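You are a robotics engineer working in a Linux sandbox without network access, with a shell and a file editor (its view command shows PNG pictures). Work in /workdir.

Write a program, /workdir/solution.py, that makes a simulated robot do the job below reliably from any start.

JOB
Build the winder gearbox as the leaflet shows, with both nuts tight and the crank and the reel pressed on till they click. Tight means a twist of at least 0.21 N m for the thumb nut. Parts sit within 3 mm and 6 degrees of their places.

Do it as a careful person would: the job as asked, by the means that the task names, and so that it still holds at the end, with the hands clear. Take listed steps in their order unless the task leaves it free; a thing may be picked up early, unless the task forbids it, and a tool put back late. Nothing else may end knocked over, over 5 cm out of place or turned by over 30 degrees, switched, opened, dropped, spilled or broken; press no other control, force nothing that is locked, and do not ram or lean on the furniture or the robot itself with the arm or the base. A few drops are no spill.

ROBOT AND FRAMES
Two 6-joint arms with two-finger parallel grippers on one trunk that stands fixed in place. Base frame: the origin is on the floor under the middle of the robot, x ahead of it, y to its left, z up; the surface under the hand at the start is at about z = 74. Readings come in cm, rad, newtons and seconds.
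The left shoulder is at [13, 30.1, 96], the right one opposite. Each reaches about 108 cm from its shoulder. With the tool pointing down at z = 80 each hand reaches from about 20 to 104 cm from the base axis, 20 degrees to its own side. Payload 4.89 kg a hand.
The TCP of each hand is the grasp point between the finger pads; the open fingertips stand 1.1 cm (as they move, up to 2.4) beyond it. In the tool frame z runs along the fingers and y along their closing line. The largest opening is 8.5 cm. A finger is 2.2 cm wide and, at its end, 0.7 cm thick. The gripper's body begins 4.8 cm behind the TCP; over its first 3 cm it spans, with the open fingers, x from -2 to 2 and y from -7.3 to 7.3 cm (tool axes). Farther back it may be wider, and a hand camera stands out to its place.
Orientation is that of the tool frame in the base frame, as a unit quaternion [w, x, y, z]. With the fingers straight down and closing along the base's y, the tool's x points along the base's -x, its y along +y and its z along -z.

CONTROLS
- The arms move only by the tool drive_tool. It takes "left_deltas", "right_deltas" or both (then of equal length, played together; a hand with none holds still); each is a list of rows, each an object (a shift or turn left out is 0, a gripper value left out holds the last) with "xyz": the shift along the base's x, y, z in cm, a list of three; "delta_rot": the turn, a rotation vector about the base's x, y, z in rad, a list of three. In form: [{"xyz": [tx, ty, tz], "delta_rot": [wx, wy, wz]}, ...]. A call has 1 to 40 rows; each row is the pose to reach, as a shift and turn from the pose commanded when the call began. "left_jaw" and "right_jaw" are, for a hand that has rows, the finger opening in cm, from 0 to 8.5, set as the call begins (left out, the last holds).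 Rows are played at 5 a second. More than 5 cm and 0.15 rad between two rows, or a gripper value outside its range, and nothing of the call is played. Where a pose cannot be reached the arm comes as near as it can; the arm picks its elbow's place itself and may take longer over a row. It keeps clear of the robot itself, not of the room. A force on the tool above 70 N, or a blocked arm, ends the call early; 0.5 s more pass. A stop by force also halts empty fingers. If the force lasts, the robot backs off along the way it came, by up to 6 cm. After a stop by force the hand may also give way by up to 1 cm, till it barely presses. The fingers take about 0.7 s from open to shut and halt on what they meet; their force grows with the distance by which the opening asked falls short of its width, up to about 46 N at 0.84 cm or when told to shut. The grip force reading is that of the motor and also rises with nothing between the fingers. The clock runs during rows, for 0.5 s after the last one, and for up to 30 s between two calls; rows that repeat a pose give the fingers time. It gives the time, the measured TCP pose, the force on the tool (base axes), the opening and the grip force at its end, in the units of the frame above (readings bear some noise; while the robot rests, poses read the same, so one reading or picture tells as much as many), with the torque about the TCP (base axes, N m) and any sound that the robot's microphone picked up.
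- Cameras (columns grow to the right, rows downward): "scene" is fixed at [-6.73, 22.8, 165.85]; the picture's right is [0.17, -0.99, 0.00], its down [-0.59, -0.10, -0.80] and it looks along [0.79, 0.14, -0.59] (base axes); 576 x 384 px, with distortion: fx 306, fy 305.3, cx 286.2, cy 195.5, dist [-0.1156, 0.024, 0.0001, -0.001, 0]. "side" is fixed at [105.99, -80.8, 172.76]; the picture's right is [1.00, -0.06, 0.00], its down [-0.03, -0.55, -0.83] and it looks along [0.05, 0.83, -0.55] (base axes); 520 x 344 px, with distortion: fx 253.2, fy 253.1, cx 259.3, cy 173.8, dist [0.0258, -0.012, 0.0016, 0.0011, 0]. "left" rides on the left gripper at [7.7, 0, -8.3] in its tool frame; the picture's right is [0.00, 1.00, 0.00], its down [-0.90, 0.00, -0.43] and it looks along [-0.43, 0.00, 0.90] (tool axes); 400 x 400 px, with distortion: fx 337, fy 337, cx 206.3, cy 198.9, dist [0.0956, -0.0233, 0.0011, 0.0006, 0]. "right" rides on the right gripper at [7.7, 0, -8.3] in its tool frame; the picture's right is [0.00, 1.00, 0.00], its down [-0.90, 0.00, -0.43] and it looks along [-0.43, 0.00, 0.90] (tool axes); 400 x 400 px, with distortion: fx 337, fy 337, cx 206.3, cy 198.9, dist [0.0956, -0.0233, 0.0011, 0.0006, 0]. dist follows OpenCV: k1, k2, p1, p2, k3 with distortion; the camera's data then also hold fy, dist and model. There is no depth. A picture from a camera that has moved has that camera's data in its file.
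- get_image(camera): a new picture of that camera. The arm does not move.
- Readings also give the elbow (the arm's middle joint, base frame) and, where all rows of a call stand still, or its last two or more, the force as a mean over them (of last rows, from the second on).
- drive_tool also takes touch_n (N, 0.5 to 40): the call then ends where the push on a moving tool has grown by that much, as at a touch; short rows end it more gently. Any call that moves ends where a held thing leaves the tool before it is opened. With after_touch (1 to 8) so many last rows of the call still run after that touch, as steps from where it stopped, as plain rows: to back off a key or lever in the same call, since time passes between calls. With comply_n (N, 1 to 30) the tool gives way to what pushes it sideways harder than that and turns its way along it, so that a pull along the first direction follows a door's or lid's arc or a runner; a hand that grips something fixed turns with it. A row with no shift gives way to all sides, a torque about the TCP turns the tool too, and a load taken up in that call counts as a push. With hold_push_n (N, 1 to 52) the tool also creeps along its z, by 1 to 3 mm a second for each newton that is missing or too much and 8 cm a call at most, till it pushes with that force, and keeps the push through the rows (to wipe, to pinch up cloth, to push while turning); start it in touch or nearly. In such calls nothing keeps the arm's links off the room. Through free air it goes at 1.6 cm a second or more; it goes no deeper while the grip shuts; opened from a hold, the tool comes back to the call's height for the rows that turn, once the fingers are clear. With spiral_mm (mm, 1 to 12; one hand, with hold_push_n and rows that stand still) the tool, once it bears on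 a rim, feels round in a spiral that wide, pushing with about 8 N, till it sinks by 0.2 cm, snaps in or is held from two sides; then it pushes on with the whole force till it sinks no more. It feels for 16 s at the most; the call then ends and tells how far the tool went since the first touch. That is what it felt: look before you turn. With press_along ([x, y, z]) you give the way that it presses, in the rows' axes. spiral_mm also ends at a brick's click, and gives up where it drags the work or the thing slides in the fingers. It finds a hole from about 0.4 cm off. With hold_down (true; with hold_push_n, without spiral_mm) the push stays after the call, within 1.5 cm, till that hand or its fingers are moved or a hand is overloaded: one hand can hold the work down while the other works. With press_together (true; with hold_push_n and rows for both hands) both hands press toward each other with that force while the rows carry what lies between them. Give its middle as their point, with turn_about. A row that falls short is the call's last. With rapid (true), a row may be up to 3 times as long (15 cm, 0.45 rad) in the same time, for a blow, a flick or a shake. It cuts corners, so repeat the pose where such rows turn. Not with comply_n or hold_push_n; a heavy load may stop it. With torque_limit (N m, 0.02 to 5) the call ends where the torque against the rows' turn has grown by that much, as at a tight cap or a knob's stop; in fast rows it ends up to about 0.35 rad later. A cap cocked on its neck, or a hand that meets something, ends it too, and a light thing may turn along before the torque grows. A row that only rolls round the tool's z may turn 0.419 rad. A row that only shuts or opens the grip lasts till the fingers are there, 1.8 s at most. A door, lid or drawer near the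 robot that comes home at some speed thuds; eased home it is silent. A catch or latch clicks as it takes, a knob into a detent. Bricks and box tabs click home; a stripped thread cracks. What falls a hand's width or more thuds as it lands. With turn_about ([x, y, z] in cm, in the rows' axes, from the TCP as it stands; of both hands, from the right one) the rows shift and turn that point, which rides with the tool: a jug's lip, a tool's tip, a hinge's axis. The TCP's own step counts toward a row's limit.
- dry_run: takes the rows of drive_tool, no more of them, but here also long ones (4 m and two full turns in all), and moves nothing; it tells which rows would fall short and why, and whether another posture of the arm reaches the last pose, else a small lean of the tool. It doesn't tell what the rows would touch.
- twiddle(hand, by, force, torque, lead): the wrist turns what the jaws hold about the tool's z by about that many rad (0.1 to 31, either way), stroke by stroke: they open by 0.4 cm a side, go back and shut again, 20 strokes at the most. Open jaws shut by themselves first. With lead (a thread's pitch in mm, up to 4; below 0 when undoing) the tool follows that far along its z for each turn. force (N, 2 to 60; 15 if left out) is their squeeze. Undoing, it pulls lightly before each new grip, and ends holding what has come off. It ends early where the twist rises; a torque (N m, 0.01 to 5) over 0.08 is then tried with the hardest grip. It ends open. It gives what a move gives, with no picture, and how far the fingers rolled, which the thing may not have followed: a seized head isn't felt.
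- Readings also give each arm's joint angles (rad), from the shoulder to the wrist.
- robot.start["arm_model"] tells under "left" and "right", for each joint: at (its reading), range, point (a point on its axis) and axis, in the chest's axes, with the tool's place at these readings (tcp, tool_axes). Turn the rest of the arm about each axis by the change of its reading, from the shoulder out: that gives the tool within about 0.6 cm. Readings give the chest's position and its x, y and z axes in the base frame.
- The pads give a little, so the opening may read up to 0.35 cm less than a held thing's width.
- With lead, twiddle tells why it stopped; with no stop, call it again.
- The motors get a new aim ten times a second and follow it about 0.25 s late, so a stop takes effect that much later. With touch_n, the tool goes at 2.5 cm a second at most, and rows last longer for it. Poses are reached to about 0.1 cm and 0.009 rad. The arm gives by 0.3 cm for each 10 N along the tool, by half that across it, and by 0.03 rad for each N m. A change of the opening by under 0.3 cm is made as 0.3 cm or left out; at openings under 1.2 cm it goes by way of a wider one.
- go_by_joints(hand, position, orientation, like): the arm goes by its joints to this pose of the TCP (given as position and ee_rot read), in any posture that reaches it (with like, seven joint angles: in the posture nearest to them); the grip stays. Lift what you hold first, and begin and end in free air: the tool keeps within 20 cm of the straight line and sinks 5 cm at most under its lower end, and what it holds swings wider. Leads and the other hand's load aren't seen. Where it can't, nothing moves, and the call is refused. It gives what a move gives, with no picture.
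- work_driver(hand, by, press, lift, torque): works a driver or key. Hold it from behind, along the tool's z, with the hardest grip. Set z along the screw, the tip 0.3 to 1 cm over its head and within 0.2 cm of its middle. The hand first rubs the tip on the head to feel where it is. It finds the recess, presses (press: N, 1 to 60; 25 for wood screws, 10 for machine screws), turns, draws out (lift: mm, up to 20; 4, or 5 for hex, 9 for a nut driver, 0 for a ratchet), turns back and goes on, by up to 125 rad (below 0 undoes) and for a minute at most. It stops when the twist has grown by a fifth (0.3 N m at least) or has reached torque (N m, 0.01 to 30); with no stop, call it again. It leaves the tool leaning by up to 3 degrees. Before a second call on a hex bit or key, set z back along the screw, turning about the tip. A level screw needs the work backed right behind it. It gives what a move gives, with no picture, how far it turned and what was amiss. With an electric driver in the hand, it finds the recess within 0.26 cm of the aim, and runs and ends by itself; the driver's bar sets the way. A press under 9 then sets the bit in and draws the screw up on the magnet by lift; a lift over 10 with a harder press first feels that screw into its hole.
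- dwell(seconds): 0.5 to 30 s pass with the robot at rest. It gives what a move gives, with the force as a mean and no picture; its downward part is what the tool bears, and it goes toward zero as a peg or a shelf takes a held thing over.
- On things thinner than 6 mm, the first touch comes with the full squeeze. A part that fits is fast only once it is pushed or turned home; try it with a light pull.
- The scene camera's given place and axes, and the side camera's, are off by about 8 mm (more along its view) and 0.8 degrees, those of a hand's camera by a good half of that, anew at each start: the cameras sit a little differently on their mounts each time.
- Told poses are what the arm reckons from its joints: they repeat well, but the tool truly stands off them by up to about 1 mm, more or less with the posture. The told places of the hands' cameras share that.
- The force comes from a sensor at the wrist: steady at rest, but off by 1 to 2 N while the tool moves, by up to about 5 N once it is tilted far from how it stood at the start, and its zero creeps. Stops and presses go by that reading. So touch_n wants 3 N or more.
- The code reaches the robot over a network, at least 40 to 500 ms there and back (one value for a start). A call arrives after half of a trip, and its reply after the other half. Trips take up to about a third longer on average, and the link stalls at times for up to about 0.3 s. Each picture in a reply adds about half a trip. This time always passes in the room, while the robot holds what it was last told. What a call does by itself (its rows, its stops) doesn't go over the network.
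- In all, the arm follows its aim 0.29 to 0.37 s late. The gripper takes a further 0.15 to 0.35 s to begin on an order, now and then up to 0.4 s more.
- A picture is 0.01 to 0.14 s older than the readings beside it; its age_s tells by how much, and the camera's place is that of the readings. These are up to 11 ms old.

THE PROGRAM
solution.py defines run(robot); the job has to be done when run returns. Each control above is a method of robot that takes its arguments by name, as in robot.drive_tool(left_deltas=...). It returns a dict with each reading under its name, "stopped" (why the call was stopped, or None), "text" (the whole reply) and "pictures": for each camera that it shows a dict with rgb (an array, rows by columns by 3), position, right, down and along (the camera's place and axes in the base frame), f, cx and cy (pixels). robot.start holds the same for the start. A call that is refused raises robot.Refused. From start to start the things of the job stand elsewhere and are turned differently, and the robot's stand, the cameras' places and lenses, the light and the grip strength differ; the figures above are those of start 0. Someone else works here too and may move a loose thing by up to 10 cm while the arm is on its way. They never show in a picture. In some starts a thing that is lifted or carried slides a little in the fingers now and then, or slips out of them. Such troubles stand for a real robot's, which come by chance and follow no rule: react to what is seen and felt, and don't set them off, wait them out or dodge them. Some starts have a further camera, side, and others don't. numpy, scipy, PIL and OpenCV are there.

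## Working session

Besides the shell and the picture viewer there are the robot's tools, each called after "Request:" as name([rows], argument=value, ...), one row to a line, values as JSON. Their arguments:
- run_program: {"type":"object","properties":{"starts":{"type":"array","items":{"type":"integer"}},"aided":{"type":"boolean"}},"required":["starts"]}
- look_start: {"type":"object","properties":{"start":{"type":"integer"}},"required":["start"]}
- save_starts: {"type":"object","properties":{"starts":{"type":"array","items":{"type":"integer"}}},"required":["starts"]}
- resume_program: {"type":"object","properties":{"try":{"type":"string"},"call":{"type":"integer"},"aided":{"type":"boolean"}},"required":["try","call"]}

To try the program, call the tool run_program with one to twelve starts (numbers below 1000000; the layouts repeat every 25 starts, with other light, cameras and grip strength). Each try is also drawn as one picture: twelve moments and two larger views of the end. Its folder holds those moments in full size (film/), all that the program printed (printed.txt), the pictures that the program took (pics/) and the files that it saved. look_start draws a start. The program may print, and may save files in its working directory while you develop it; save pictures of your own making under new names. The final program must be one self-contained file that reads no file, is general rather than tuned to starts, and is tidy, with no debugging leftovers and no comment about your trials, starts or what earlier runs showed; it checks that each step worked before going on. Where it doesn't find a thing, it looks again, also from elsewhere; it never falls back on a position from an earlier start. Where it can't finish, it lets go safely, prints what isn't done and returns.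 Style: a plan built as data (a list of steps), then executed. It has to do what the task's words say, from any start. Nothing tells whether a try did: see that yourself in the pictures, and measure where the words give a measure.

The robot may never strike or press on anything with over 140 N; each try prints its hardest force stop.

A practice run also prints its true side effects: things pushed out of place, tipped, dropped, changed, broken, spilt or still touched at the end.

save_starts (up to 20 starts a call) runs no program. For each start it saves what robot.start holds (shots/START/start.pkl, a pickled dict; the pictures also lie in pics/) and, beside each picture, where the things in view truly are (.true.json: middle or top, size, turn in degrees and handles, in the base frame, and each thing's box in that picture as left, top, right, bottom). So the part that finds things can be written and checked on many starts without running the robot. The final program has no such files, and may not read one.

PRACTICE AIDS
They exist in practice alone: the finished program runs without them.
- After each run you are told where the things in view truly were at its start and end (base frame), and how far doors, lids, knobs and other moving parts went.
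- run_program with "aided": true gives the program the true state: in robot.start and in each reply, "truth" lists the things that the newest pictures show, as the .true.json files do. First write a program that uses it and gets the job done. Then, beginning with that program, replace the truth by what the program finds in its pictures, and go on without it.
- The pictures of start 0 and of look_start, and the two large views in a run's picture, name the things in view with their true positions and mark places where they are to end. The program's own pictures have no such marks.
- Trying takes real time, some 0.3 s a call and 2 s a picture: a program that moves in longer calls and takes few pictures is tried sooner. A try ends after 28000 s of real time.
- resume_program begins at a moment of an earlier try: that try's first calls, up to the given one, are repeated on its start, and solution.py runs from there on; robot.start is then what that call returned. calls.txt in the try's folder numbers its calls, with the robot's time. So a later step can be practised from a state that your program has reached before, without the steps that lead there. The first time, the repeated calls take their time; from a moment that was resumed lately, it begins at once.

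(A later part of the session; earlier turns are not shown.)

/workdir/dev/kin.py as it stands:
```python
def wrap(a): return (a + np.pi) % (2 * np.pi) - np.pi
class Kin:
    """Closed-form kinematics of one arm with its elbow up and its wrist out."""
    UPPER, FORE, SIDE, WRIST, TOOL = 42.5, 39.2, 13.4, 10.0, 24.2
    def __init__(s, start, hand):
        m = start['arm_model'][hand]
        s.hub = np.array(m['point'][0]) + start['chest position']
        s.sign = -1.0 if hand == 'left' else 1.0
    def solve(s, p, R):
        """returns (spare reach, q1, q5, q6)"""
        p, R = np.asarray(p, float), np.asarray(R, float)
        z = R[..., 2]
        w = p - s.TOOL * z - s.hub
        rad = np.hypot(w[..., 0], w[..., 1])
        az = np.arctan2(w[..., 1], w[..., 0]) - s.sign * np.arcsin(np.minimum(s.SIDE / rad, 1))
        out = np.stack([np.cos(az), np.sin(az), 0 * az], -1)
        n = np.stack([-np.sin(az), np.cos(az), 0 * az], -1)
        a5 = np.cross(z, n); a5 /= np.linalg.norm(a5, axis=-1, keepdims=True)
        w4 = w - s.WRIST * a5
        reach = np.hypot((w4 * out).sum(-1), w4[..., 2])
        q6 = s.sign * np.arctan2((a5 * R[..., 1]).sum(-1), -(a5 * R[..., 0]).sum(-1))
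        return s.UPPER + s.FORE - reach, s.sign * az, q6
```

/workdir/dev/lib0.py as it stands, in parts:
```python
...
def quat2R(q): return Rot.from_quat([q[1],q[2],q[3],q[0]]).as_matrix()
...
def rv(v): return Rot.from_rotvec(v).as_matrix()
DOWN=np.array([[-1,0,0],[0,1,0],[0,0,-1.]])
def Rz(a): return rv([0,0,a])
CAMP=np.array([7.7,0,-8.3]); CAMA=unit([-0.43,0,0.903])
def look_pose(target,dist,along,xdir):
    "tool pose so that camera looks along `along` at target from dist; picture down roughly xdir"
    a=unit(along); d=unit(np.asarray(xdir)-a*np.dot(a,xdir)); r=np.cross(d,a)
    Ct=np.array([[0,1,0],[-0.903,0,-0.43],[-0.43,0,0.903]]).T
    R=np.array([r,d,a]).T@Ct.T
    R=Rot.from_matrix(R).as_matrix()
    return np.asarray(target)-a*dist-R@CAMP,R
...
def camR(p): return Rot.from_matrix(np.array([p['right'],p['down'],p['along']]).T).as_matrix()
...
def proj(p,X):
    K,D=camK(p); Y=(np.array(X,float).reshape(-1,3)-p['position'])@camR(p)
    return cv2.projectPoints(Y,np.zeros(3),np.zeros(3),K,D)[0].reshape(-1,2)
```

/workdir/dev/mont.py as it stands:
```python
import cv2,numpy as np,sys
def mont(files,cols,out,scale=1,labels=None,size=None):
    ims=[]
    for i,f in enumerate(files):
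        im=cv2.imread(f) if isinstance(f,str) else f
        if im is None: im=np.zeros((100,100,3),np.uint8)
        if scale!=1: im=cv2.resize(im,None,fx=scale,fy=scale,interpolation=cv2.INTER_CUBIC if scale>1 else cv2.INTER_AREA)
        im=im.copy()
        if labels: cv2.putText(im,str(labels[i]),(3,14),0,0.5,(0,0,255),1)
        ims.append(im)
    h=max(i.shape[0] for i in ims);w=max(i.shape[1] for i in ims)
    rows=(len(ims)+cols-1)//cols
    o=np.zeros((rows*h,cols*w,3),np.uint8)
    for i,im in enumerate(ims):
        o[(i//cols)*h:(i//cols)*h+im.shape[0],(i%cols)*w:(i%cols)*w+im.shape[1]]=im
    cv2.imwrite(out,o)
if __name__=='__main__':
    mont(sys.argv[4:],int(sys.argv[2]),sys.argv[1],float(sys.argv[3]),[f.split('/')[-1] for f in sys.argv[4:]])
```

```bash
cd /workdir; cat > dev/bot1.py <<'E'
def lean_spin(R):
    z=R[:,2]; ax=np.cross([0,0,-1.],z); sn=np.linalg.norm(ax)
    lean=ax/sn*np.arctan2(sn,-z[2]) if sn>1e-9 else np.zeros(3)
    S=rv(-lean)@R@DOWN.T
    return lean,np.arctan2(S[1,0],S[0,0])
class Bot:
    def __init__(s,robot):
        s.r=robot; s.last=robot.start; s.log=[]; s.truth=robot.start.get('truth')
        s.kin={h:Kin(robot.start,h) for h in ('left','right')} if 'arm_model' in robot.start else None
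    def pose(s,h): return np.array(s.last[h+'_position']),quat2R(s.last[h+'_ee_rot'])
    def drive(s,h,poses,jaw=None,**kw):
        p0,R0=s.pose(h)
        rows=[{'xyz':[float(x) for x in p-p0],'delta_rot':[float(x) for x in Rot.from_matrix(R@R0.T).as_rotvec()]} for p,R in poses]
        a={h+'_deltas':rows}
        if jaw is not None: a[h+'_jaw']=float(jaw)
        s.last=s.r.drive_tool(**a,**kw)
        for k in s.last:
            if 'reach' in k: print('!!',k,s.last[k])
        return s.last
    def move(s,h,p,R=None,jaw=None,step=4.0,rot=0.13,hold=1,**kw):
        p0,R0=s.pose(h); p=np.asarray(p,float)
        if R is None: R=R0
        l0,s0=lean_spin(R0); l1,s1=lean_spin(R); ds=wrap(s1-s0)
        if s.kin and abs(ds)>0.3:
            k=s.kin[h]; dq=k.solve(p,R)[2]-k.solve(p0,R0)[2]
            ds=min((ds,ds-2*np.pi,ds+2*np.pi),key=lambda d:abs(-k.sign*d-dq))
        n=max(1,int(np.ceil(max(np.linalg.norm(p-p0)/step,(abs(ds)+np.linalg.norm(l1-l0))/rot))))
        path=[(p0+(p-p0)*t,rv(l0+(l1-l0)*t)@Rz(s0+ds*t)@DOWN) for t in np.arange(1,n+1)/n]+[(p,R)]*hold
        m=22 if abs(ds)>2.5 else 40
        for i in range(0,len(path),m):
            s.drive(h,path[i:i+m],jaw,**kw)
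            if s.last['stopped']: break
        return s.last
    def pic(s,c,name=None):
        o=s.r.get_image(camera=c); p=o['pictures'][c]; s.truth=o.get('truth')
        s.log.append(dict(name=name,cam=c,pic=p,state={k:v for k,v in s.last.items() if k not in('pictures','truth')},truth=s.truth))
        return p
    def save(s,f='log.pkl'): pickle.dump(s.log,open(f,'wb'))
def kit_from_truth(truth):
    c=[t for t in truth if t['name']=='acrylic cover'][0]
    a=np.radians(c['yaw']); K=Rz(a); o=np.array(c['centre'])-12*K[:,1]; o[2]=75.0
    return o,K
def view(tgt,dist,az,tilt):
    "camera looks at tgt, heading az, tilt from vertical"
    hd=np.array([np.cos(az),np.sin(az),0]); al=hd*np.sin(tilt)+[0,0,-np.cos(tilt)]
    return look_pose(tgt,dist,al,hd*np.cos(tilt)+[0,0,np.sin(tilt)])
E
cat > dev/ex2.py <<'E'
def run(robot):
    t0=time.time()
    b=Bot(robot); o,K=kit_from_truth(b.truth)
    h,g=('left','right') if o[1]>0 else ('right','left')
    b.move(g,[40,-35 if g=='right' else 35,105])
    b.move(h,[b.pose(h)[0][0],b.pose(h)[0][1],100])
    a0=np.arctan2(K[1,1],K[0,1])
    T=o+[0,0,1.5]
    for az,tilt,dist in [(0,25,32),(0,25,22),(0,5,24),(0,45,24),(45,25,24),(90,25,24),(90,45,26),(90,5,24),(135,25,24),(180,25,24),(180,10,28),(-45,25,24),(-90,25,24),(-90,10,28)]:
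        p,R=view(T,dist,a0+np.radians(az),np.radians(tilt))
        sp,q1,q6=b.kin[h].solve(p,R)
        if sp<1 or abs(q6)>2.95: print('skip',az,tilt,sp,q6); continue
        b.move(h,p,R); b.pic(h,'base'); print(az,tilt,q6,b.last[h+'_joint angles'],np.round(b.pose(h)[0]-p,2),time.time()-t0)
    p,R=view(o+K@[22,0,0],26,a0,np.radians(25))
    b.move(h,p,R)
    for w in (8.5,6,4,3,2,1.4,0.8,0):
        b.move(h,p,R,jaw=w,hold=5); b.pic(h,'jaw'); print(w,b.last[h+'_gripper_width'],b.last[h+'_gripper_force'])
    # side views of the gripper by the other hand
    s=1 if h=='left' else -1
    P=np.array([52,8*s,92.])
    b.move(h,P+[0,0,5],DOWN)
    p,R=view(P+[0,0,4],27,np.radians(90*s),np.radians(75)); print(b.kin[g].solve(p,R))
    b.move(g,p,R)
    for spin in (0,90):
        for w in (8.5,3,0.8):
            b.move(h,P,Rz(np.radians(spin))@DOWN,jaw=w,hold=5); b.pic(g,'side')
    b.save(); print(time.time()-t0)
E
cat dev/lib0.py dev/kin.py dev/bot1.py dev/ex2.py > solution.py
```

```text
(no output)
```

Request:
run_program(starts=[1,2], aided=true)

```text
start 1: the program ran to its end; ended at 95 s after 62 calls; force stops 0; side effects: none; picture: runs/006_start1/film.png
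truly, at the start (base frame, cm): crank gear middle [90.3, 62.1, 76.9], turned -117.0 degrees; short spacer middle [48.9, 5.1, 75.5], turned -121.0 degrees; double gear middle [75.9, 48.8, 75.7], turned -26.0 degrees; double gear middle [94.2, 42.6, 76.0], turned 3.0 degrees; reel gear middle [84.9, 55.5, 76.5], turned 117.0 degrees; short spacer middle [52.6, 17.7, 75.5], turned -75.0 degrees; metal pillar middle [43.1, 11.0, 76.5], turned 122.0 degrees; metal pillar middle [56.2, 16.5, 76.5], turned -125.0 degrees; acrylic cover middle [81.0, 20.9, 76.5], turned -135.0 degrees; thumb nut middle [57.3, 25.7, 75.7], turned 29.0 degrees; thumb nut middle [54.6, -0.4, 75.7], turned 141.0 degrees; crank middle [44.2, 17.4, 75.4], turned -147.0 degrees; take-up reel middle [61.7, 1.8, 76.1], turned 138.0 degrees; address label middle [52.5, -10.8, 81.5], turned -135.0 degrees; label feeder middle [55.9, -14.2, 77.7], turned -135.0 degrees; gearbox base middle [72.5, 29.3, 78.6], turned -135.0 degrees
truly, at the end (base frame, cm): crank gear middle [90.3, 62.1, 76.9], turned -117.0 degrees; short spacer middle [48.9, 5.1, 75.5], turned -121.0 degrees; long spacer middle [64.1, 36.2, 75.0], turned 78.0 degrees; double gear middle [75.9, 48.8, 75.7], turned -26.0 degrees; double gear middle [94.2, 42.6, 76.0], turned 3.0 degrees; reel gear middle [84.9, 55.5, 76.5], turned 117.0 degrees; short spacer middle [52.6, 17.7, 75.5], turned -75.0 degrees; metal pillar middle [43.1, 11.0, 76.5], turned 122.0 degrees; metal pillar middle [56.2, 16.5, 76.5], turned -125.0 degrees; acrylic cover middle [81.0, 20.9, 76.5], turned -135.0 degrees; thumb nut middle [57.3, 25.7, 75.7], turned 29.0 degrees; thumb nut middle [54.6, -0.4, 75.7], turned 141.0 degrees; crank middle [44.2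, 17.4, 75.4], turned -147.0 degrees; take-up reel middle [61.7, 1.8, 76.1], turned 138.0 degrees; address label middle [52.5, -10.8, 81.5], turned -135.0 degrees; label feeder middle [55.9, -14.2, 77.7], turned -135.0 degrees
0 25 -0.8628763305059401 [-0.077, 0.365, 0.0, 1.578, 1.936, 1.576, -0.86] [ 0.02 -0.06  0.06] 9.405964374542236
0 25 -0.813311056679623 [-0.028, 0.534, 0.0, 1.581, 2.107, 1.576, -0.813] [ 0.01  0.03 -0.08] 11.639828205108643
0 5 -0.6631781903292285 [0.091, 0.74, 0.0, 1.14, 1.599, 1.801, -0.668] [-0.01  0.07  0.06] 14.0380380153656
0 45 -0.9643421406366077 [-0.208, 0.375, 0.0, 1.937, 2.506, 1.283, -0.96] [ 0.04 -0.08 -0.03] 17.409826278686523
45 25 -0.012244486133605908 [-0.014, 0.487, 0.0, 1.599, 2.073, 1.569, -0.016] [-0.07  0.09  0.05] 21.224842309951782
90 25 0.7984832242602894 [0.016, 0.513, 0.0, 1.56, 2.063, 1.569, 0.805] [ 0.02 -0.09 -0.04] 24.900296688079834
90 45 0.9482605017104904 [0.188, 0.429, 0.0, 1.806, 2.435, 1.85, 0.942] [-0.02  0.09  0.02] 27.408690452575684
90 5 0.6406540288583666 [-0.112, 0.681, 0.0, 1.244, 1.637, 1.353, 0.642] [-0.03 -0.02 -0.01] 30.769452571868896
135 25 1.5937274606603342 [0.023, 0.546, 0.0, 1.508, 2.059, 1.562, 1.595] [0.08 0.   0.01] 34.43441200256348
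180 25 2.3686847345179944 [0.012, 0.579, 0.0, 1.454, 2.035, 1.564, 2.368] [-0.03 -0.04  0.03] 38.06810688972473
180 10 2.2831127981519135 [-0.091, 0.407, 0.0, 1.686, 2.269, 1.368, 2.281] [-0.06  0.03 -0.04] 41.053277015686035
-45 25 -1.6175804013987625 [-0.045, 0.527, 0.0, 1.538, 2.068, 1.58, -1.618] [-0.05 -0.05  0.05] 50.90668058395386
-90 25 -2.3918523208694804 [-0.035, 0.569, 0.0, 1.473, 2.046, 1.578, -2.393] [ 0.05 -0.   -0.05] 54.60970067977905
-90 10 -2.309892922677981 [0.065, 0.449, 0.0, 1.621, 2.251, 1.773, -2.309] [0.02 0.02 0.01] 56.91085863113403
8.5 8.53 0.0
6 6.03 0.1
4 4.03 0.1
3 3.04 0.1
2 2.03 0.1
1.4 1.43 0.0
0.8 0.88 0.0
0 0.0 33.3
(np.float64(38.37650806293139), np.float64(0.07341179880024595), np.float64(-1.4579521308649992))
118.4916021823883

start 2: the program ran to its end; ended at 79 s after 58 calls; force stops 0; side effects: none; picture: runs/006_start2/film.png
truly, at the start (base frame, cm): steel axle middle [97.2, -44.0, 77.5], turned -180.0 degrees; steel axle middle [93.2, -44.0, 77.5], turned -180.0 degrees; steel axle middle [89.2, -44.0, 77.5], turned -180.0 degrees; crank gear middle [93.4, -18.3, 76.9], turned -54.0 degrees; short spacer middle [55.7, -21.4, 75.5], turned 14.0 degrees; long spacer middle [73.0, -19.7, 75.0], turned 173.0 degrees; double gear middle [84.6, -21.4, 76.0], turned 8.0 degrees; double gear middle [102.6, -20.8, 76.0], turned -86.0 degrees; reel gear middle [104.9, -27.8, 76.5], turned -12.0 degrees; metal pillar middle [38.8, -25.4, 76.5], turned 35.0 degrees; metal pillar middle [45.6, -38.9, 76.5], turned 60.0 degrees; acrylic cover middle [72.0, -42.5, 76.5], turned -180.0 degrees; thumb nut middle [37.3, -29.9, 75.3], turned 52.0 degrees; thumb nut middle [53.4, -38.8, 75.7], turned -53.0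 degrees; crank middle [48.0, -26.8, 75.9], turned 68.0 degrees; take-up reel middle [52.8, -52.8, 75.1], turned 147.0 degrees
truly, at the end (base frame, cm): steel axle middle [89.2, -44.0, 77.5], turned -180.0 degrees; crank gear middle [93.4, -18.3, 76.9], turned -54.0 degrees; short spacer middle [55.7, -21.4, 75.5], turned 14.0 degrees; long spacer middle [73.0, -19.7, 75.0], turned 173.0 degrees; double gear middle [84.6, -21.4, 76.0], turned 8.0 degrees; double gear middle [102.6, -20.8, 76.0], turned -86.0 degrees; reel gear middle [104.9, -27.8, 76.5], turned -12.0 degrees; short spacer middle [42.9, -19.1, 74.5], turned 31.0 degrees; metal pillar middle [38.8, -25.4, 76.5], turned 35.0 degrees; metal pillar middle [45.6, -38.9, 76.5], turned 60.0 degrees; acrylic cover middle [72.0, -42.5, 76.5], turned -180.0 degrees; thumb nut middle [37.3, -29.9, 75.3], turned 52.0 degrees; thumb nut middle [53.4, -38.8, 75.7], turned -53.0 degrees; crank middle [48.0, -26.8, 75.9], turned 68.0 degrees; take-up reel middle [52.8, -52.8, 75.1], turned 147.0 degrees; gearbox base middle [72.0, -30.5, 78.6], turned -180.0 degrees
0 25 1.6277620337213092 [0.056, 0.48, 0.0, 1.412, 1.89, 1.559, 1.627] [-0.07  0.01  0.  ] 8.078397750854492
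0 25 1.564113997373186 [-0.007, 0.548, 0.0, 1.557, 2.108, 1.566, 1.564] [ 0.   -0.05  0.04] 10.011196374893188
0 5 1.3660189644620468 [-0.192, 0.511, 0.0, 1.587, 2.026, 1.218, 1.363] [ 0.03  0.01 -0.  ] 12.018145322799683
0 45 1.7748086675252002 [0.194, 0.639, 0.0, 1.421, 1.99, 1.906, 1.777] [0.02 0.05 0.05] 15.802354335784912
45 25 0.7811322906486263 [-0.002, 0.494, 0.0, 1.595, 2.087, 1.569, 0.787] [-0.04  0.01 -0.06] 18.88227415084839
90 25 -0.03007628529535246 [-0.03, 0.475, 0.0, 1.618, 2.084, 1.573, -0.031] [ 0.06 -0.05  0.  ] 22.175483465194702
90 45 -0.03649917164632784 [-0.04, 0.283, 0.0, 2.073, 2.698, 1.557, -0.038] [-0.04 -0.03  0.01] 24.176046133041382
90 5 -0.023383269622963044 [-0.024, 0.761, 0.0, 1.086, 1.489, 1.581, -0.023] [-0.02  0.06  0.01] 26.701136350631714
135 25 -0.8407476097564714 [-0.054, 0.485, 0.0, 1.604, 2.08, 1.58, -0.838] [ 0.03 -0.03  0.01] 29.946287631988525
180 25 -1.6351381801493992 [-0.065, 0.517, 0.0, 1.557, 2.072, 1.578, -1.63] [ 0.01 -0.02 -0.04] 32.88691711425781
180 10 -1.4946636846778958 [0.073, 0.518, 0.0, 1.456, 1.955, 1.838, -1.497] [-0.01  0.03 -0.01] 34.877869844436646
-45 25 2.3521671341895933 [-0.003, 0.564, 0.0, 1.48, 2.049, 1.564, 2.353] [-0.    0.03  0.01] 43.64684820175171
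skip -90 25 21.00126590357233 3.1135649163825634
skip -90 10 29.10984430702822 3.1103936616496934
8.5 8.53 0.1
6 6.05 0.1
4 4.05 0.0
3 3.05 0.0
2 2.05 0.1
1.4 1.43 0.1
0.8 0.89 0.1
0 0.0 39.5
(np.float64(38.36754182574072), np.float64(0.07363905548639005), np.float64(-1.4576045238304616))
94.96615409851074
```

```bash
cd /workdir; cat runs/006*/printed.txt
```

```text
0 25 -0.8628763305059401 [-0.077, 0.365, 0.0, 1.578, 1.936, 1.576, -0.86] [ 0.02 -0.06  0.06] 9.405964374542236
0 25 -0.813311056679623 [-0.028, 0.534, 0.0, 1.581, 2.107, 1.576, -0.813] [ 0.01  0.03 -0.08] 11.639828205108643
0 5 -0.6631781903292285 [0.091, 0.74, 0.0, 1.14, 1.599, 1.801, -0.668] [-0.01  0.07  0.06] 14.0380380153656
0 45 -0.9643421406366077 [-0.208, 0.375, 0.0, 1.937, 2.506, 1.283, -0.96] [ 0.04 -0.08 -0.03] 17.409826278686523
45 25 -0.012244486133605908 [-0.014, 0.487, 0.0, 1.599, 2.073, 1.569, -0.016] [-0.07  0.09  0.05] 21.224842309951782
90 25 0.7984832242602894 [0.016, 0.513, 0.0, 1.56, 2.063, 1.569, 0.805] [ 0.02 -0.09 -0.04] 24.900296688079834
90 45 0.9482605017104904 [0.188, 0.429, 0.0, 1.806, 2.435, 1.85, 0.942] [-0.02  0.09  0.02] 27.408690452575684
90 5 0.6406540288583666 [-0.112, 0.681, 0.0, 1.244, 1.637, 1.353, 0.642] [-0.03 -0.02 -0.01] 30.769452571868896
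135 25 1.5937274606603342 [0.023, 0.546, 0.0, 1.508, 2.059, 1.562, 1.595] [0.08 0.   0.01] 34.43441200256348
180 25 2.3686847345179944 [0.012, 0.579, 0.0, 1.454, 2.035, 1.564, 2.368] [-0.03 -0.04  0.03] 38.06810688972473
180 10 2.2831127981519135 [-0.091, 0.407, 0.0, 1.686, 2.269, 1.368, 2.281] [-0.06  0.03 -0.04] 41.053277015686035
-45 25 -1.6175804013987625 [-0.045, 0.527, 0.0, 1.538, 2.068, 1.58, -1.618] [-0.05 -0.05  0.05] 50.90668058395386
-90 25 -2.3918523208694804 [-0.035, 0.569, 0.0, 1.473, 2.046, 1.578, -2.393] [ 0.05 -0.   -0.05] 54.60970067977905
-90 10 -2.309892922677981 [0.065, 0.449, 0.0, 1.621, 2.251, 1.773, -2.309] [0.02 0.02 0.01] 56.91085863113403
8.5 8.53 0.0
6 6.03 0.1
4 4.03 0.1
3 3.04 0.1
2 2.03 0.1
1.4 1.43 0.0
0.8 0.88 0.0
0 0.0 33.3
(np.float64(38.37650806293139), np.float64(0.07341179880024595), np.float64(-1.4579521308649992))
118.4916021823883
0 25 1.6277620337213092 [0.056, 0.48, 0.0, 1.412, 1.89, 1.559, 1.627] [-0.07  0.01  0.  ] 8.078397750854492
0 25 1.564113997373186 [-0.007, 0.548, 0.0, 1.557, 2.108, 1.566, 1.564] [ 0.   -0.05  0.04] 10.011196374893188
0 5 1.3660189644620468 [-0.192, 0.511, 0.0, 1.587, 2.026, 1.218, 1.363] [ 0.03  0.01 -0.  ] 12.018145322799683
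0 45 1.7748086675252002 [0.194, 0.639, 0.0, 1.421, 1.99, 1.906, 1.777] [0.02 0.05 0.05] 15.802354335784912
45 25 0.7811322906486263 [-0.002, 0.494, 0.0, 1.595, 2.087, 1.569, 0.787] [-0.04  0.01 -0.06] 18.88227415084839
90 25 -0.03007628529535246 [-0.03, 0.475, 0.0, 1.618, 2.084, 1.573, -0.031] [ 0.06 -0.05  0.  ] 22.175483465194702
90 45 -0.03649917164632784 [-0.04, 0.283, 0.0, 2.073, 2.698, 1.557, -0.038] [-0.04 -0.03  0.01] 24.176046133041382
90 5 -0.023383269622963044 [-0.024, 0.761, 0.0, 1.086, 1.489, 1.581, -0.023] [-0.02  0.06  0.01] 26.701136350631714
135 25 -0.8407476097564714 [-0.054, 0.485, 0.0, 1.604, 2.08, 1.58, -0.838] [ 0.03 -0.03  0.01] 29.946287631988525
180 25 -1.6351381801493992 [-0.065, 0.517, 0.0, 1.557, 2.072, 1.578, -1.63] [ 0.01 -0.02 -0.04] 32.88691711425781
180 10 -1.4946636846778958 [0.073, 0.518, 0.0, 1.456, 1.955, 1.838, -1.497] [-0.01  0.03 -0.01] 34.877869844436646
-45 25 2.3521671341895933 [-0.003, 0.564, 0.0, 1.48, 2.049, 1.564, 2.353] [-0.    0.03  0.01] 43.64684820175171
skip -90 25 21.00126590357233 3.1135649163825634
skip -90 10 29.10984430702822 3.1103936616496934
8.5 8.53 0.1
6 6.05 0.1
4 4.05 0.0
3 3.05 0.0
2 2.05 0.1
1.4 1.43 0.1
0.8 0.89 0.1
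0 0.0 39.5
(np.float64(38.36754182574072), np.float64(0.07363905548639005), np.float64(-1.4576045238304616))
94.96615409851074
```

```bash
cd /workdir; cat > dev/env.py <<'E'
import sys;sys.path.insert(0,'/workdir/dev')
from mont import *
for f in ('lib0','kin','bot1'): exec(open(f'/workdir/dev/{f}.py').read())
np.set_printoptions(precision=3,suppress=True,linewidth=160)
def load(f): return pickle.load(open(f'/workdir/runs/{f}/log.pkl','rb'))
def bgr(l): return l['pic']['rgb'][:,:,::-1].copy()
E
python3 -c "
exec(open('dev/env.py').read())
L=load('006_start1')
mont([bgr(l) for l in L if l['name']=='base'][:12],4,'dev/a.png',1.1)
mont([bgr(l) for l in L if l['name']!='base'],5,'dev/b.png',0.95)
for l in L[:22]:
    s=l['state'];h=l['cam'];R=quat2R(s[h+'_ee_rot']);print(R.T@(l['pic']['position']-s[h+'_position']),Rot.from_matrix(R.T@camR(l['pic'])).as_rotvec())
"
```

```text
[ 7.762  0.    -8.327] [-0.348 -0.349  1.542]
[ 7.776  0.014 -8.367] [-0.348 -0.349  1.542]
[ 7.721  0.002 -8.353] [-0.347 -0.349  1.54 ]
[ 7.764 -0.002 -8.4  ] [-0.349 -0.348  1.542]
[ 7.704  0.033 -8.343] [-0.347 -0.349  1.543]
[ 7.701  0.078 -8.355] [-0.349 -0.35   1.543]
[ 7.66   0.063 -8.349] [-0.349 -0.348  1.542]
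[ 7.735  0.022 -8.351] [-0.35  -0.35   1.542]
[ 7.641  0.044 -8.376] [-0.348 -0.347  1.543]
[ 7.603  0.023 -8.351] [-0.349 -0.349  1.543]
[ 7.622 -0.003 -8.374] [-0.35  -0.348  1.543]
[ 7.801  0.012 -8.324] [-0.348 -0.349  1.54 ]
[ 7.689 -0.057 -8.366] [-0.348 -0.349  1.542]
[ 7.688 -0.105 -8.353] [-0.35  -0.347  1.544]
[ 7.78   0.021 -8.358] [-0.348 -0.351  1.542]
[ 7.791 -0.022 -8.373] [-0.35  -0.348  1.543]
[ 7.755  0.013 -8.343] [-0.35  -0.348  1.543]
[ 7.755  0.013 -8.343] [-0.35  -0.348  1.543]
[ 7.768  0.    -8.339] [-0.35  -0.35   1.542]
[ 7.755 -0.007 -8.347] [-0.349 -0.349  1.542]
[ 7.755 -0.007 -8.347] [-0.349 -0.349  1.542]
[ 7.733  0.    -8.357] [-0.349 -0.35   1.542]
```

View /workdir/dev/a.png

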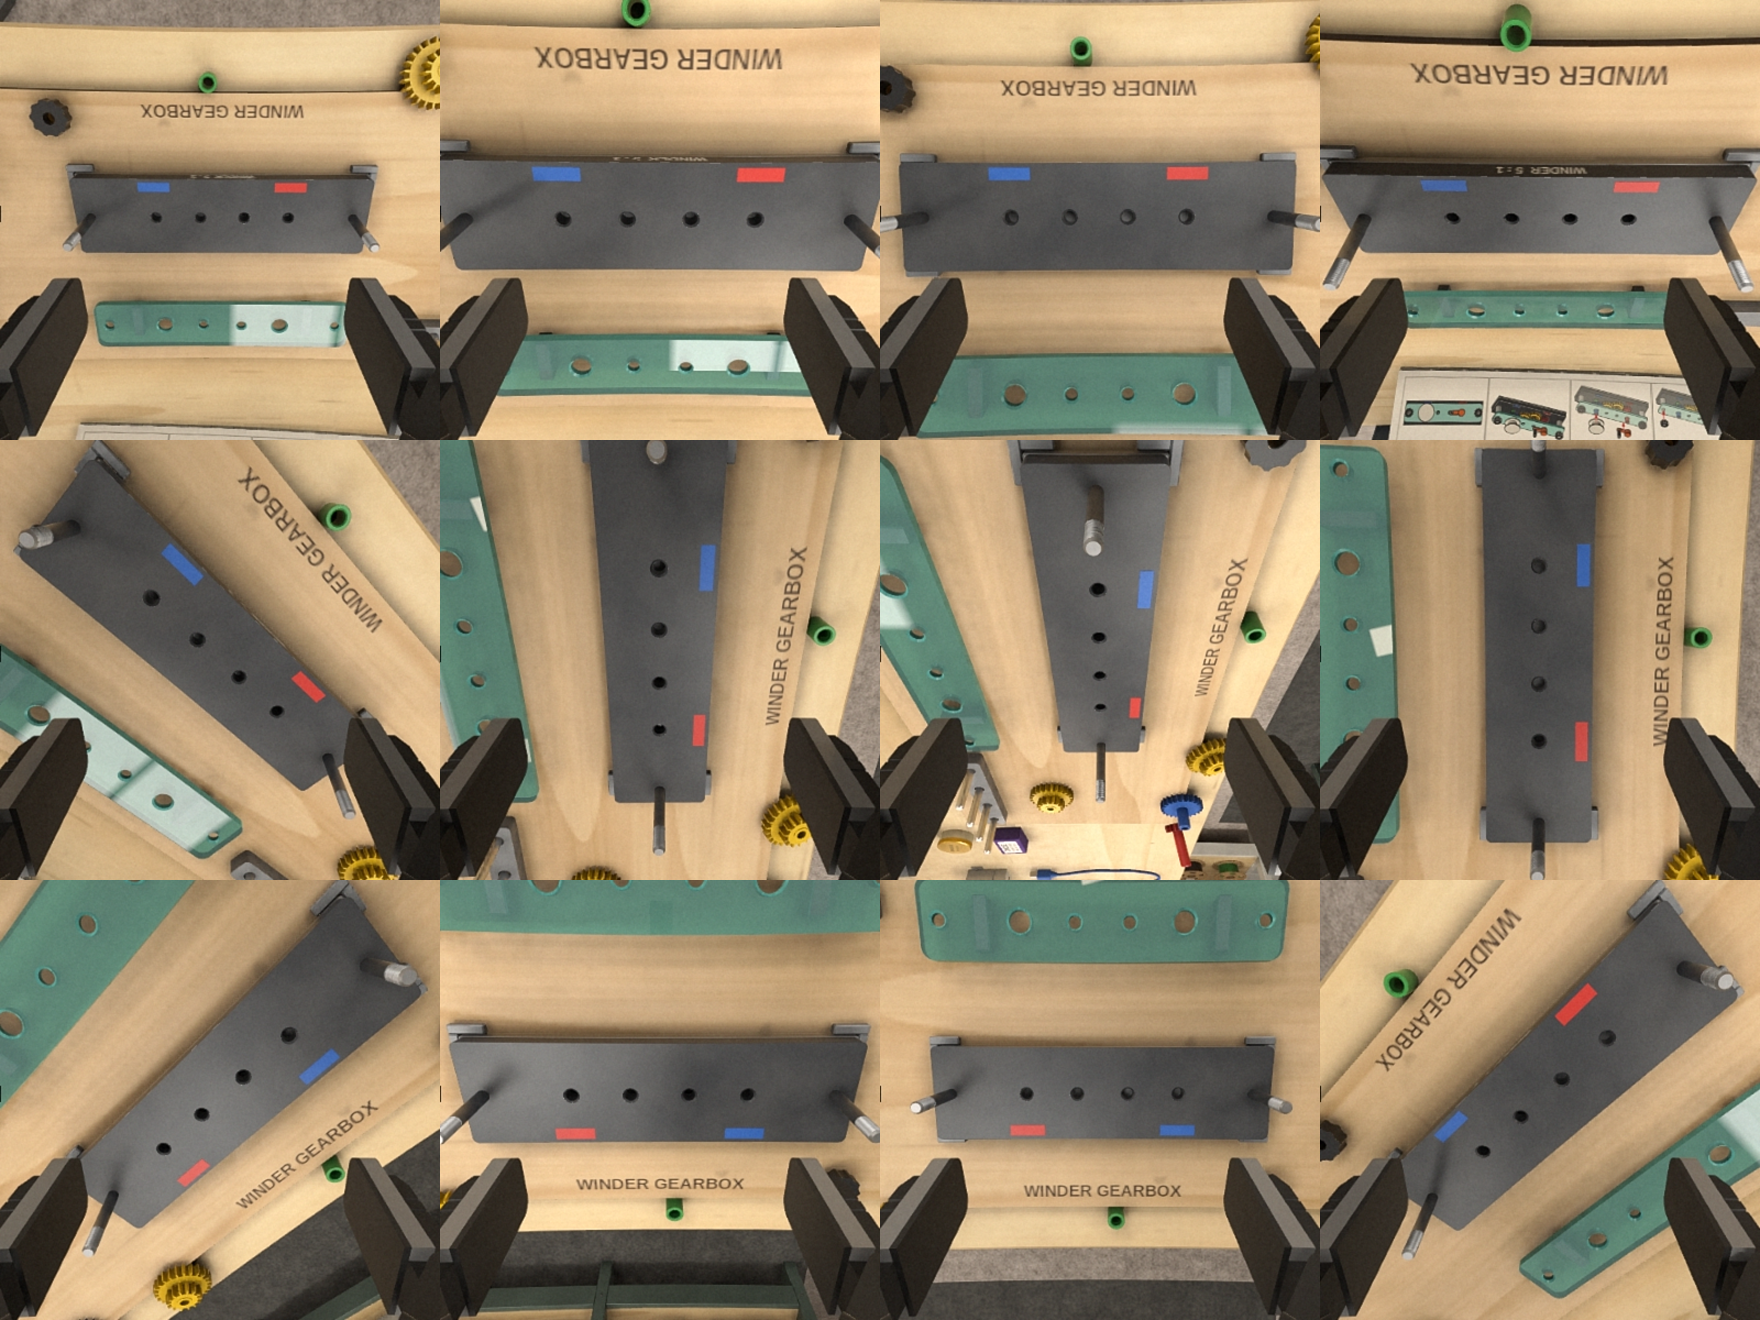

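View /workdir/dev/b.png

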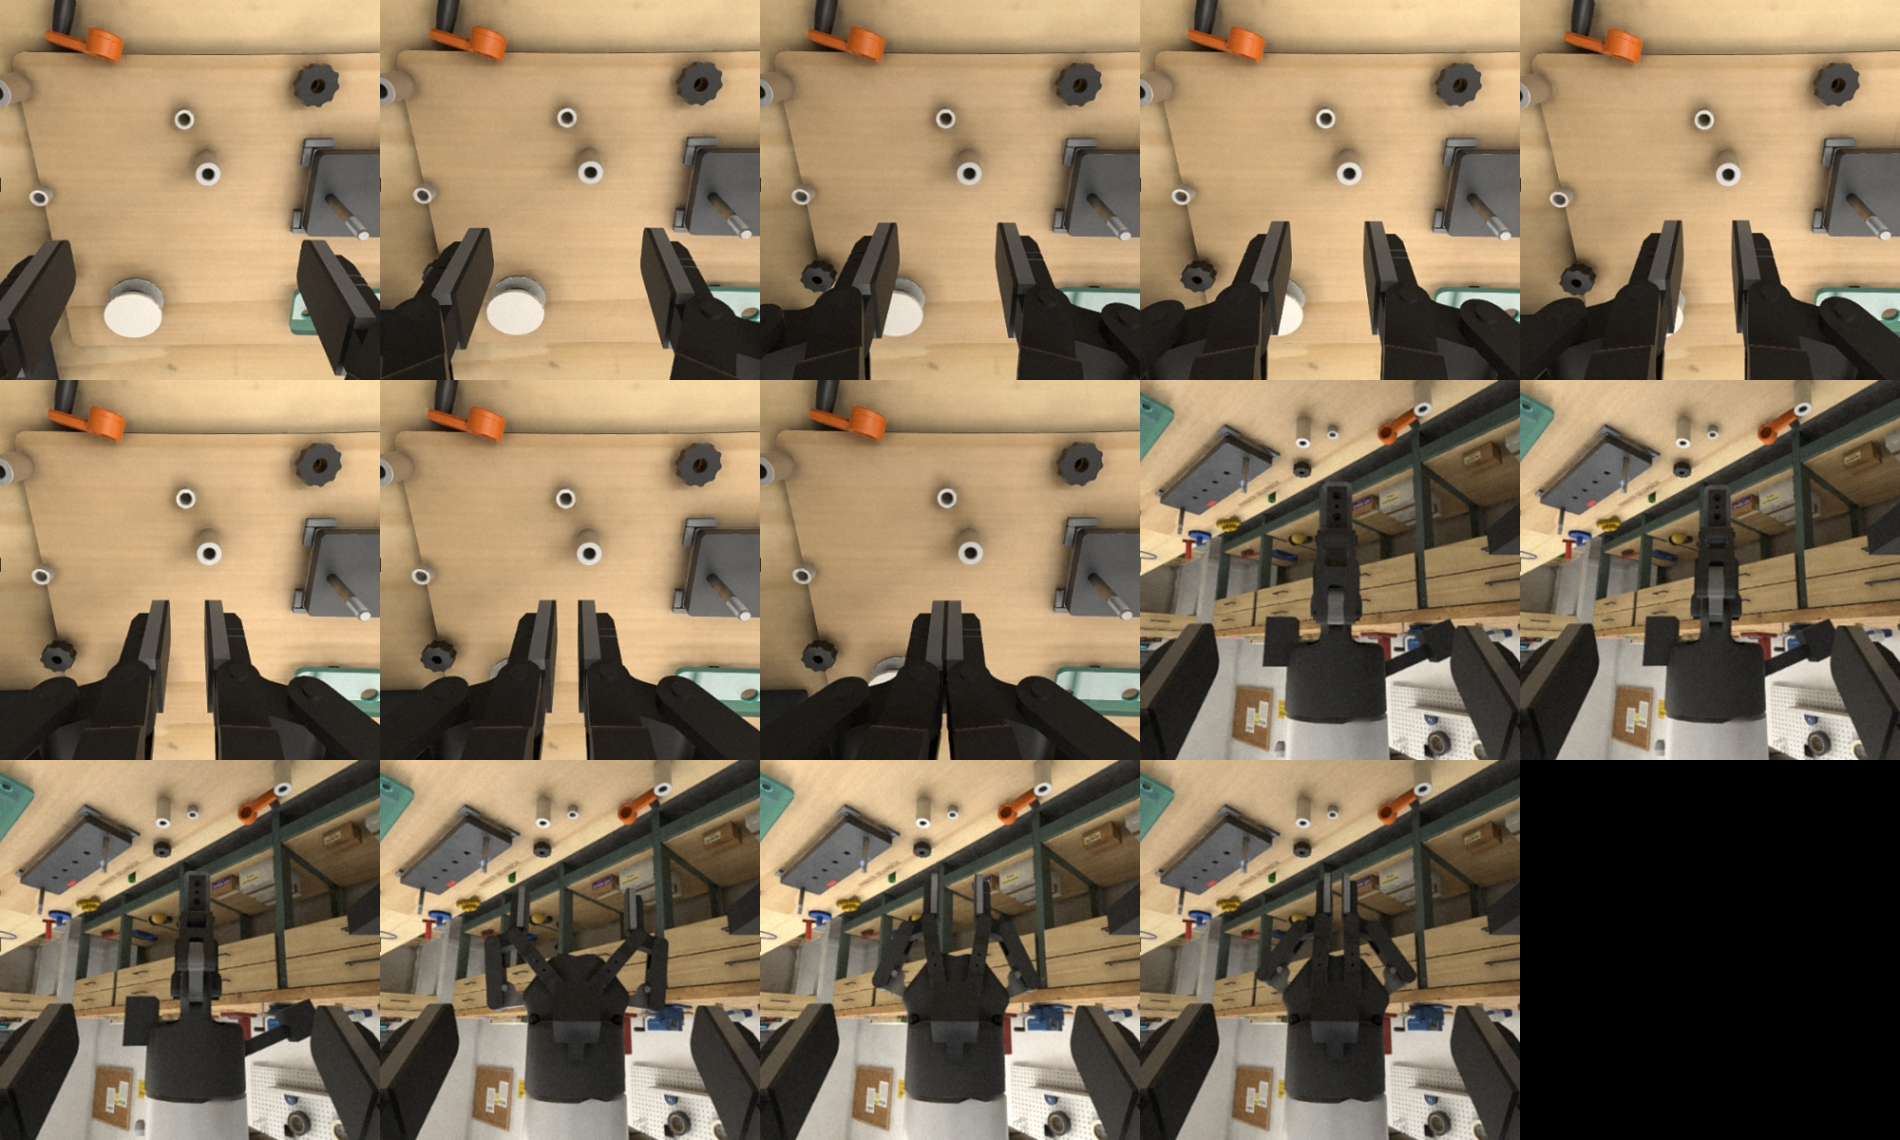

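```bash
cd /workdir; cat > dev/ba.py <<'E'
exec(open('/workdir/dev/env.py').read())
from scipy.optimize import least_squares
from scipy import ndimage as ndi
Ct=Rot.from_rotvec([-0.3488,-0.3488,1.5424]).as_matrix()
def cam(l,x,mode):
    p=dict(l['pic'])
    if mode=='tool':
        s=l['state'];h=l['cam'];R=quat2R(s[h+'_ee_rot']);Rc=camR(p);Rt=Rc@Ct.T;pos=s[h+'_position']+Rt@CAMP
    else: Rc=camR(p);Rt=Rc@Ct.T;pos=p['position']
    pos=pos+Rt@x[:3];Rc=Rc@rv(x[3:6])
    p.update(position=pos,right=Rc[:,0],down=Rc[:,1],along=Rc[:,2]);return p
def rect(p,o,K,c,hw,hh,res=25):
    gx,gy=np.meshgrid(np.arange(-hw,hw,1/res),np.arange(-hh,hh,1/res))
    X=o+(np.c_[gx.ravel(),gy.ravel(),0*gx.ravel()]+c)@K.T
    uv=proj(p,X).astype(np.float32).reshape(gx.shape+(2,))
    ok=uv.min()>1 and uv.max()<398
    return cv2.remap(p['rgb'],uv[...,0],uv[...,1],cv2.INTER_CUBIC).astype(float),gx,gy,ok
if __name__=='__main__':
  for run in ('006_start1','006_start2'):
    L=[l for l in load(run) if l['name']=='base']
    o,K=kit_from_truth(L[0]['truth'])
    for mode in ('tool','cam'):
      P=np.array([[-5.55,-2.7,1.6],[5.55,-2.7,1.6],[-5.55,0,1.6],[-1.85,0,1.6],[1.85,0,1.6],[5.55,0,1.6]])
      x=np.zeros(6)
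      for it in range(4):
        obs=[]
        for i,l in enumerate(L):
            p=cam(l,x,mode)
            for j,c in enumerate(P):
                if it==0 and j>1: continue
                im,gx,gy,ok=rect(p,o,K,c,*((2.4,1.5) if j<2 else (0.9,0.9)))
                if not ok: continue
                if j==0: f=im[...,0]-im[...,1]-im[...,1]+im[...,2]
                elif j==1: f=im[...,2]-im[...,0]
                if j<2: m=f>0.5*np.percentile(f,95)+(0.5*np.median(f) if 1 else 0)
                else:
                    g=im.mean(2); m=ndi.binary_fill_holes(ndi.binary_closing(g<0.8*np.median(g),iterations=3))
                lab,n=ndi.label(m); 
                if n==0: continue
                m=lab==1+np.argmax(np.bincount(lab.ravel())[1:])
                if j>=2 and not 0.5<m.sum()/625<1.1: continue
                if it==3 and i==1 and mode=='cam': print('size',j,np.sqrt(12*gx[m].var()),np.sqrt(12*gy[m].var()),2*np.sqrt(m.sum()/625/np.pi))
                obs.append((i,j,proj(p,o+K@(c+[gx[m].mean(),gy[m].mean(),0]))[0]))
        def res(v):
            cams=[cam(l,v[:6],mode) for l in L];Q=v[6:].reshape(-1,3)
            return np.concatenate([proj(cams[i],o+K@Q[j])[0]-uv for i,j,uv in obs]+[1e-3*(Q-P).ravel()])
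        r=least_squares(res,np.r_[x,P.ravel()],loss='soft_l1',f_scale=0.5);x=r.x[:6];Pn=r.x[6:].reshape(-1,3)
        if it==0: Pn[2:]+=(Pn[:2]-P[:2]).mean(0)
        P=Pn
      print(run,mode,'rms px',np.sqrt((r.fun[:2*len(obs)]**2).mean()),x,np.degrees(x[3:]));print(P.T)
      e=r.fun[:2*len(obs)].reshape(-1,2);ii=np.array([q[0] for q in obs]);print(np.array([e[ii==i].mean(0) for i in range(len(L))]).T.round(1))
E
python3 dev/ba.py
```

```text
006_start1 tool rms px 0.34301885752022526 [-0.003  0.352 -0.704 -0.001  0.004  0.005] [-0.058  0.209  0.273]
[[-5.686  5.743 -5.678 -1.867  1.935  5.748]
 [-2.69  -2.764  0.129  0.107  0.088  0.066]
 [ 2.051  2.037  1.989  1.975  1.955  1.947]]
[[-0.   0.1  0.3 -0.3 -0.3  0.1  0.2 -0.4 -0.1  0.   0.1  0.8 -0.1 -0.3]
 [-0.1 -0.3  0.6  0.1  0.1  0.1  0.  -0.5  0.   0.4 -0.1 -0.9  0.2  0.1]]
size 0 2.585020975451879 0.8104451995586158 1.6398420407102214
size 1 2.592104643268718 0.8091229921354459 1.6361108821993715
size 2 0.891294333634914 0.897377773868953 1.0322048493561655
size 3 0.8937066417665723 0.9000177052526523 1.0351610506820246
size 4 0.8469392539628668 0.9121317644967079 1.0112695003466103
size 5 0.8282639063441375 0.9148955290468959 1.0011464276595707
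006_start1 cam rms px 0.18258331920025328 [-0.024  0.306 -0.592 -0.001  0.005 -0.001] [-0.056  0.314 -0.073]
[[-5.656  5.744 -5.668 -1.866  1.927  5.731]
 [-2.783 -2.783  0.027  0.032  0.039  0.04 ]
 [ 2.05   2.039  1.987  1.977  1.959  1.962]]
[[-0.1 -0.   0.3 -0.3  0.1  0.1  0.1  0.2 -0.1 -0.3 -0.1  0.  -0.   0. ]
 [ 0.1 -0.   0.1  0.1 -0.1  0.1 -0.2 -0.1  0.1  0.  -0.3 -0.   0.1  0.1]]
006_start2 tool rms px 0.19504758266943192 [-0.182 -0.092  0.31  -0.005  0.004  0.008] [-0.299  0.223  0.433]
[[-5.678  5.654 -5.717 -1.946  1.833  5.614]
 [-2.804 -2.847 -0.011 -0.021 -0.031 -0.043]
 [ 1.999  1.997  1.927  1.919  1.908  1.909]]
[[ 0.   0.2 -0.2  0.   0.1  0.1 -0.1 -0.4  0.   0.1  0.  -0.1]
 [-0.   0.1  0.   0.1  0.   0.1 -0.  -0.2  0.  -0.1  0.2 -0.2]]
size 0 2.618220456685713 0.8325341425609989 1.6730480612181413
size 1 2.6172267729468657 0.8040488994603094 1.641704439993811
size 2 0.8257695132105712 0.8891347554980854 0.9867996776516764
size 3 0.801977828516278 0.9281275547811362 0.9919473373981775
size 4 0.7723759154589892 0.9011091398303641 0.95958680626219
size 5 0.7628901797831212 0.8833007528784939 0.9435301212355787
006_start2 cam rms px 0.22957358302732858 [-0.101 -0.109  0.106 -0.005  0.005  0.002] [-0.263  0.282  0.122]
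[[-5.652  5.772 -5.711 -1.908  1.903  5.714]
 [-2.891 -2.871 -0.079 -0.066 -0.055 -0.045]
 [ 2.012  2.019  1.937  1.936  1.925  1.93 ]]
[[ 0.1  0.2 -0.2 -0.1  0.2  0.1 -0.2 -0.3  0.1 -0.2  0.1  0.1]
 [-0.1 -0.2  0.3 -0.  -0.2  0.2  0.  -0.5  0.1 -0.1  0.1  0.2]]
```

```bash
cd /workdir; cat > dev/fing.py <<'E'
exec(open('/workdir/dev/ba.py').read().split("if __name__")[0])
def tip(w): return np.sqrt(33.05-(w/2-0.55)**2)-3.3
def tcam(l,x):
    p=dict(l['pic']);Rc=Ct@rv(x[3:6]);p.update(position=CAMP+x[:3],right=Rc[:,0],down=Rc[:,1],along=Rc[:,2]);return p
def segs(w,g=(1.1,0,0)):
    a,dz,dw=g;t=tip(w)+dz;S=[]
    for s in(-1,1):
        y=s*(w/2+dw)
        S+=[([a,y+s*.12,t],[a,y+s*.55,t]),([a-.3,y,t],[-a+.3,y,t]),([-a,y,t-.3],[-a,y,t-3.0])]
    return np.array(S)
if __name__=='__main__':
  L=[l for l in load('006_start1') if l['name']=='jaw']
  x=np.array([-0.024,0.306,-0.592,-0.001,0.005,-0.001]);ims=[]
  for l in (L[0],L[3],L[5]):
    p=tcam(l,x);im=cv2.resize(np.uint8(255*(bgr(l)/255)**0.6),None,fx=4,fy=4,interpolation=cv2.INTER_CUBIC)
    for a,b in segs(l['state']['left_gripper_width']):
        for q in proj(p,np.linspace(a,b,8)): cv2.circle(im,tuple(np.int32(q*4+1.5+.5)),2,(0,0,255),-1)
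    ims.append(im[880:1500])
  mont(ims,1,'dev/a.png')
E
python3 dev/fing.py
```

```text
(no output)
```

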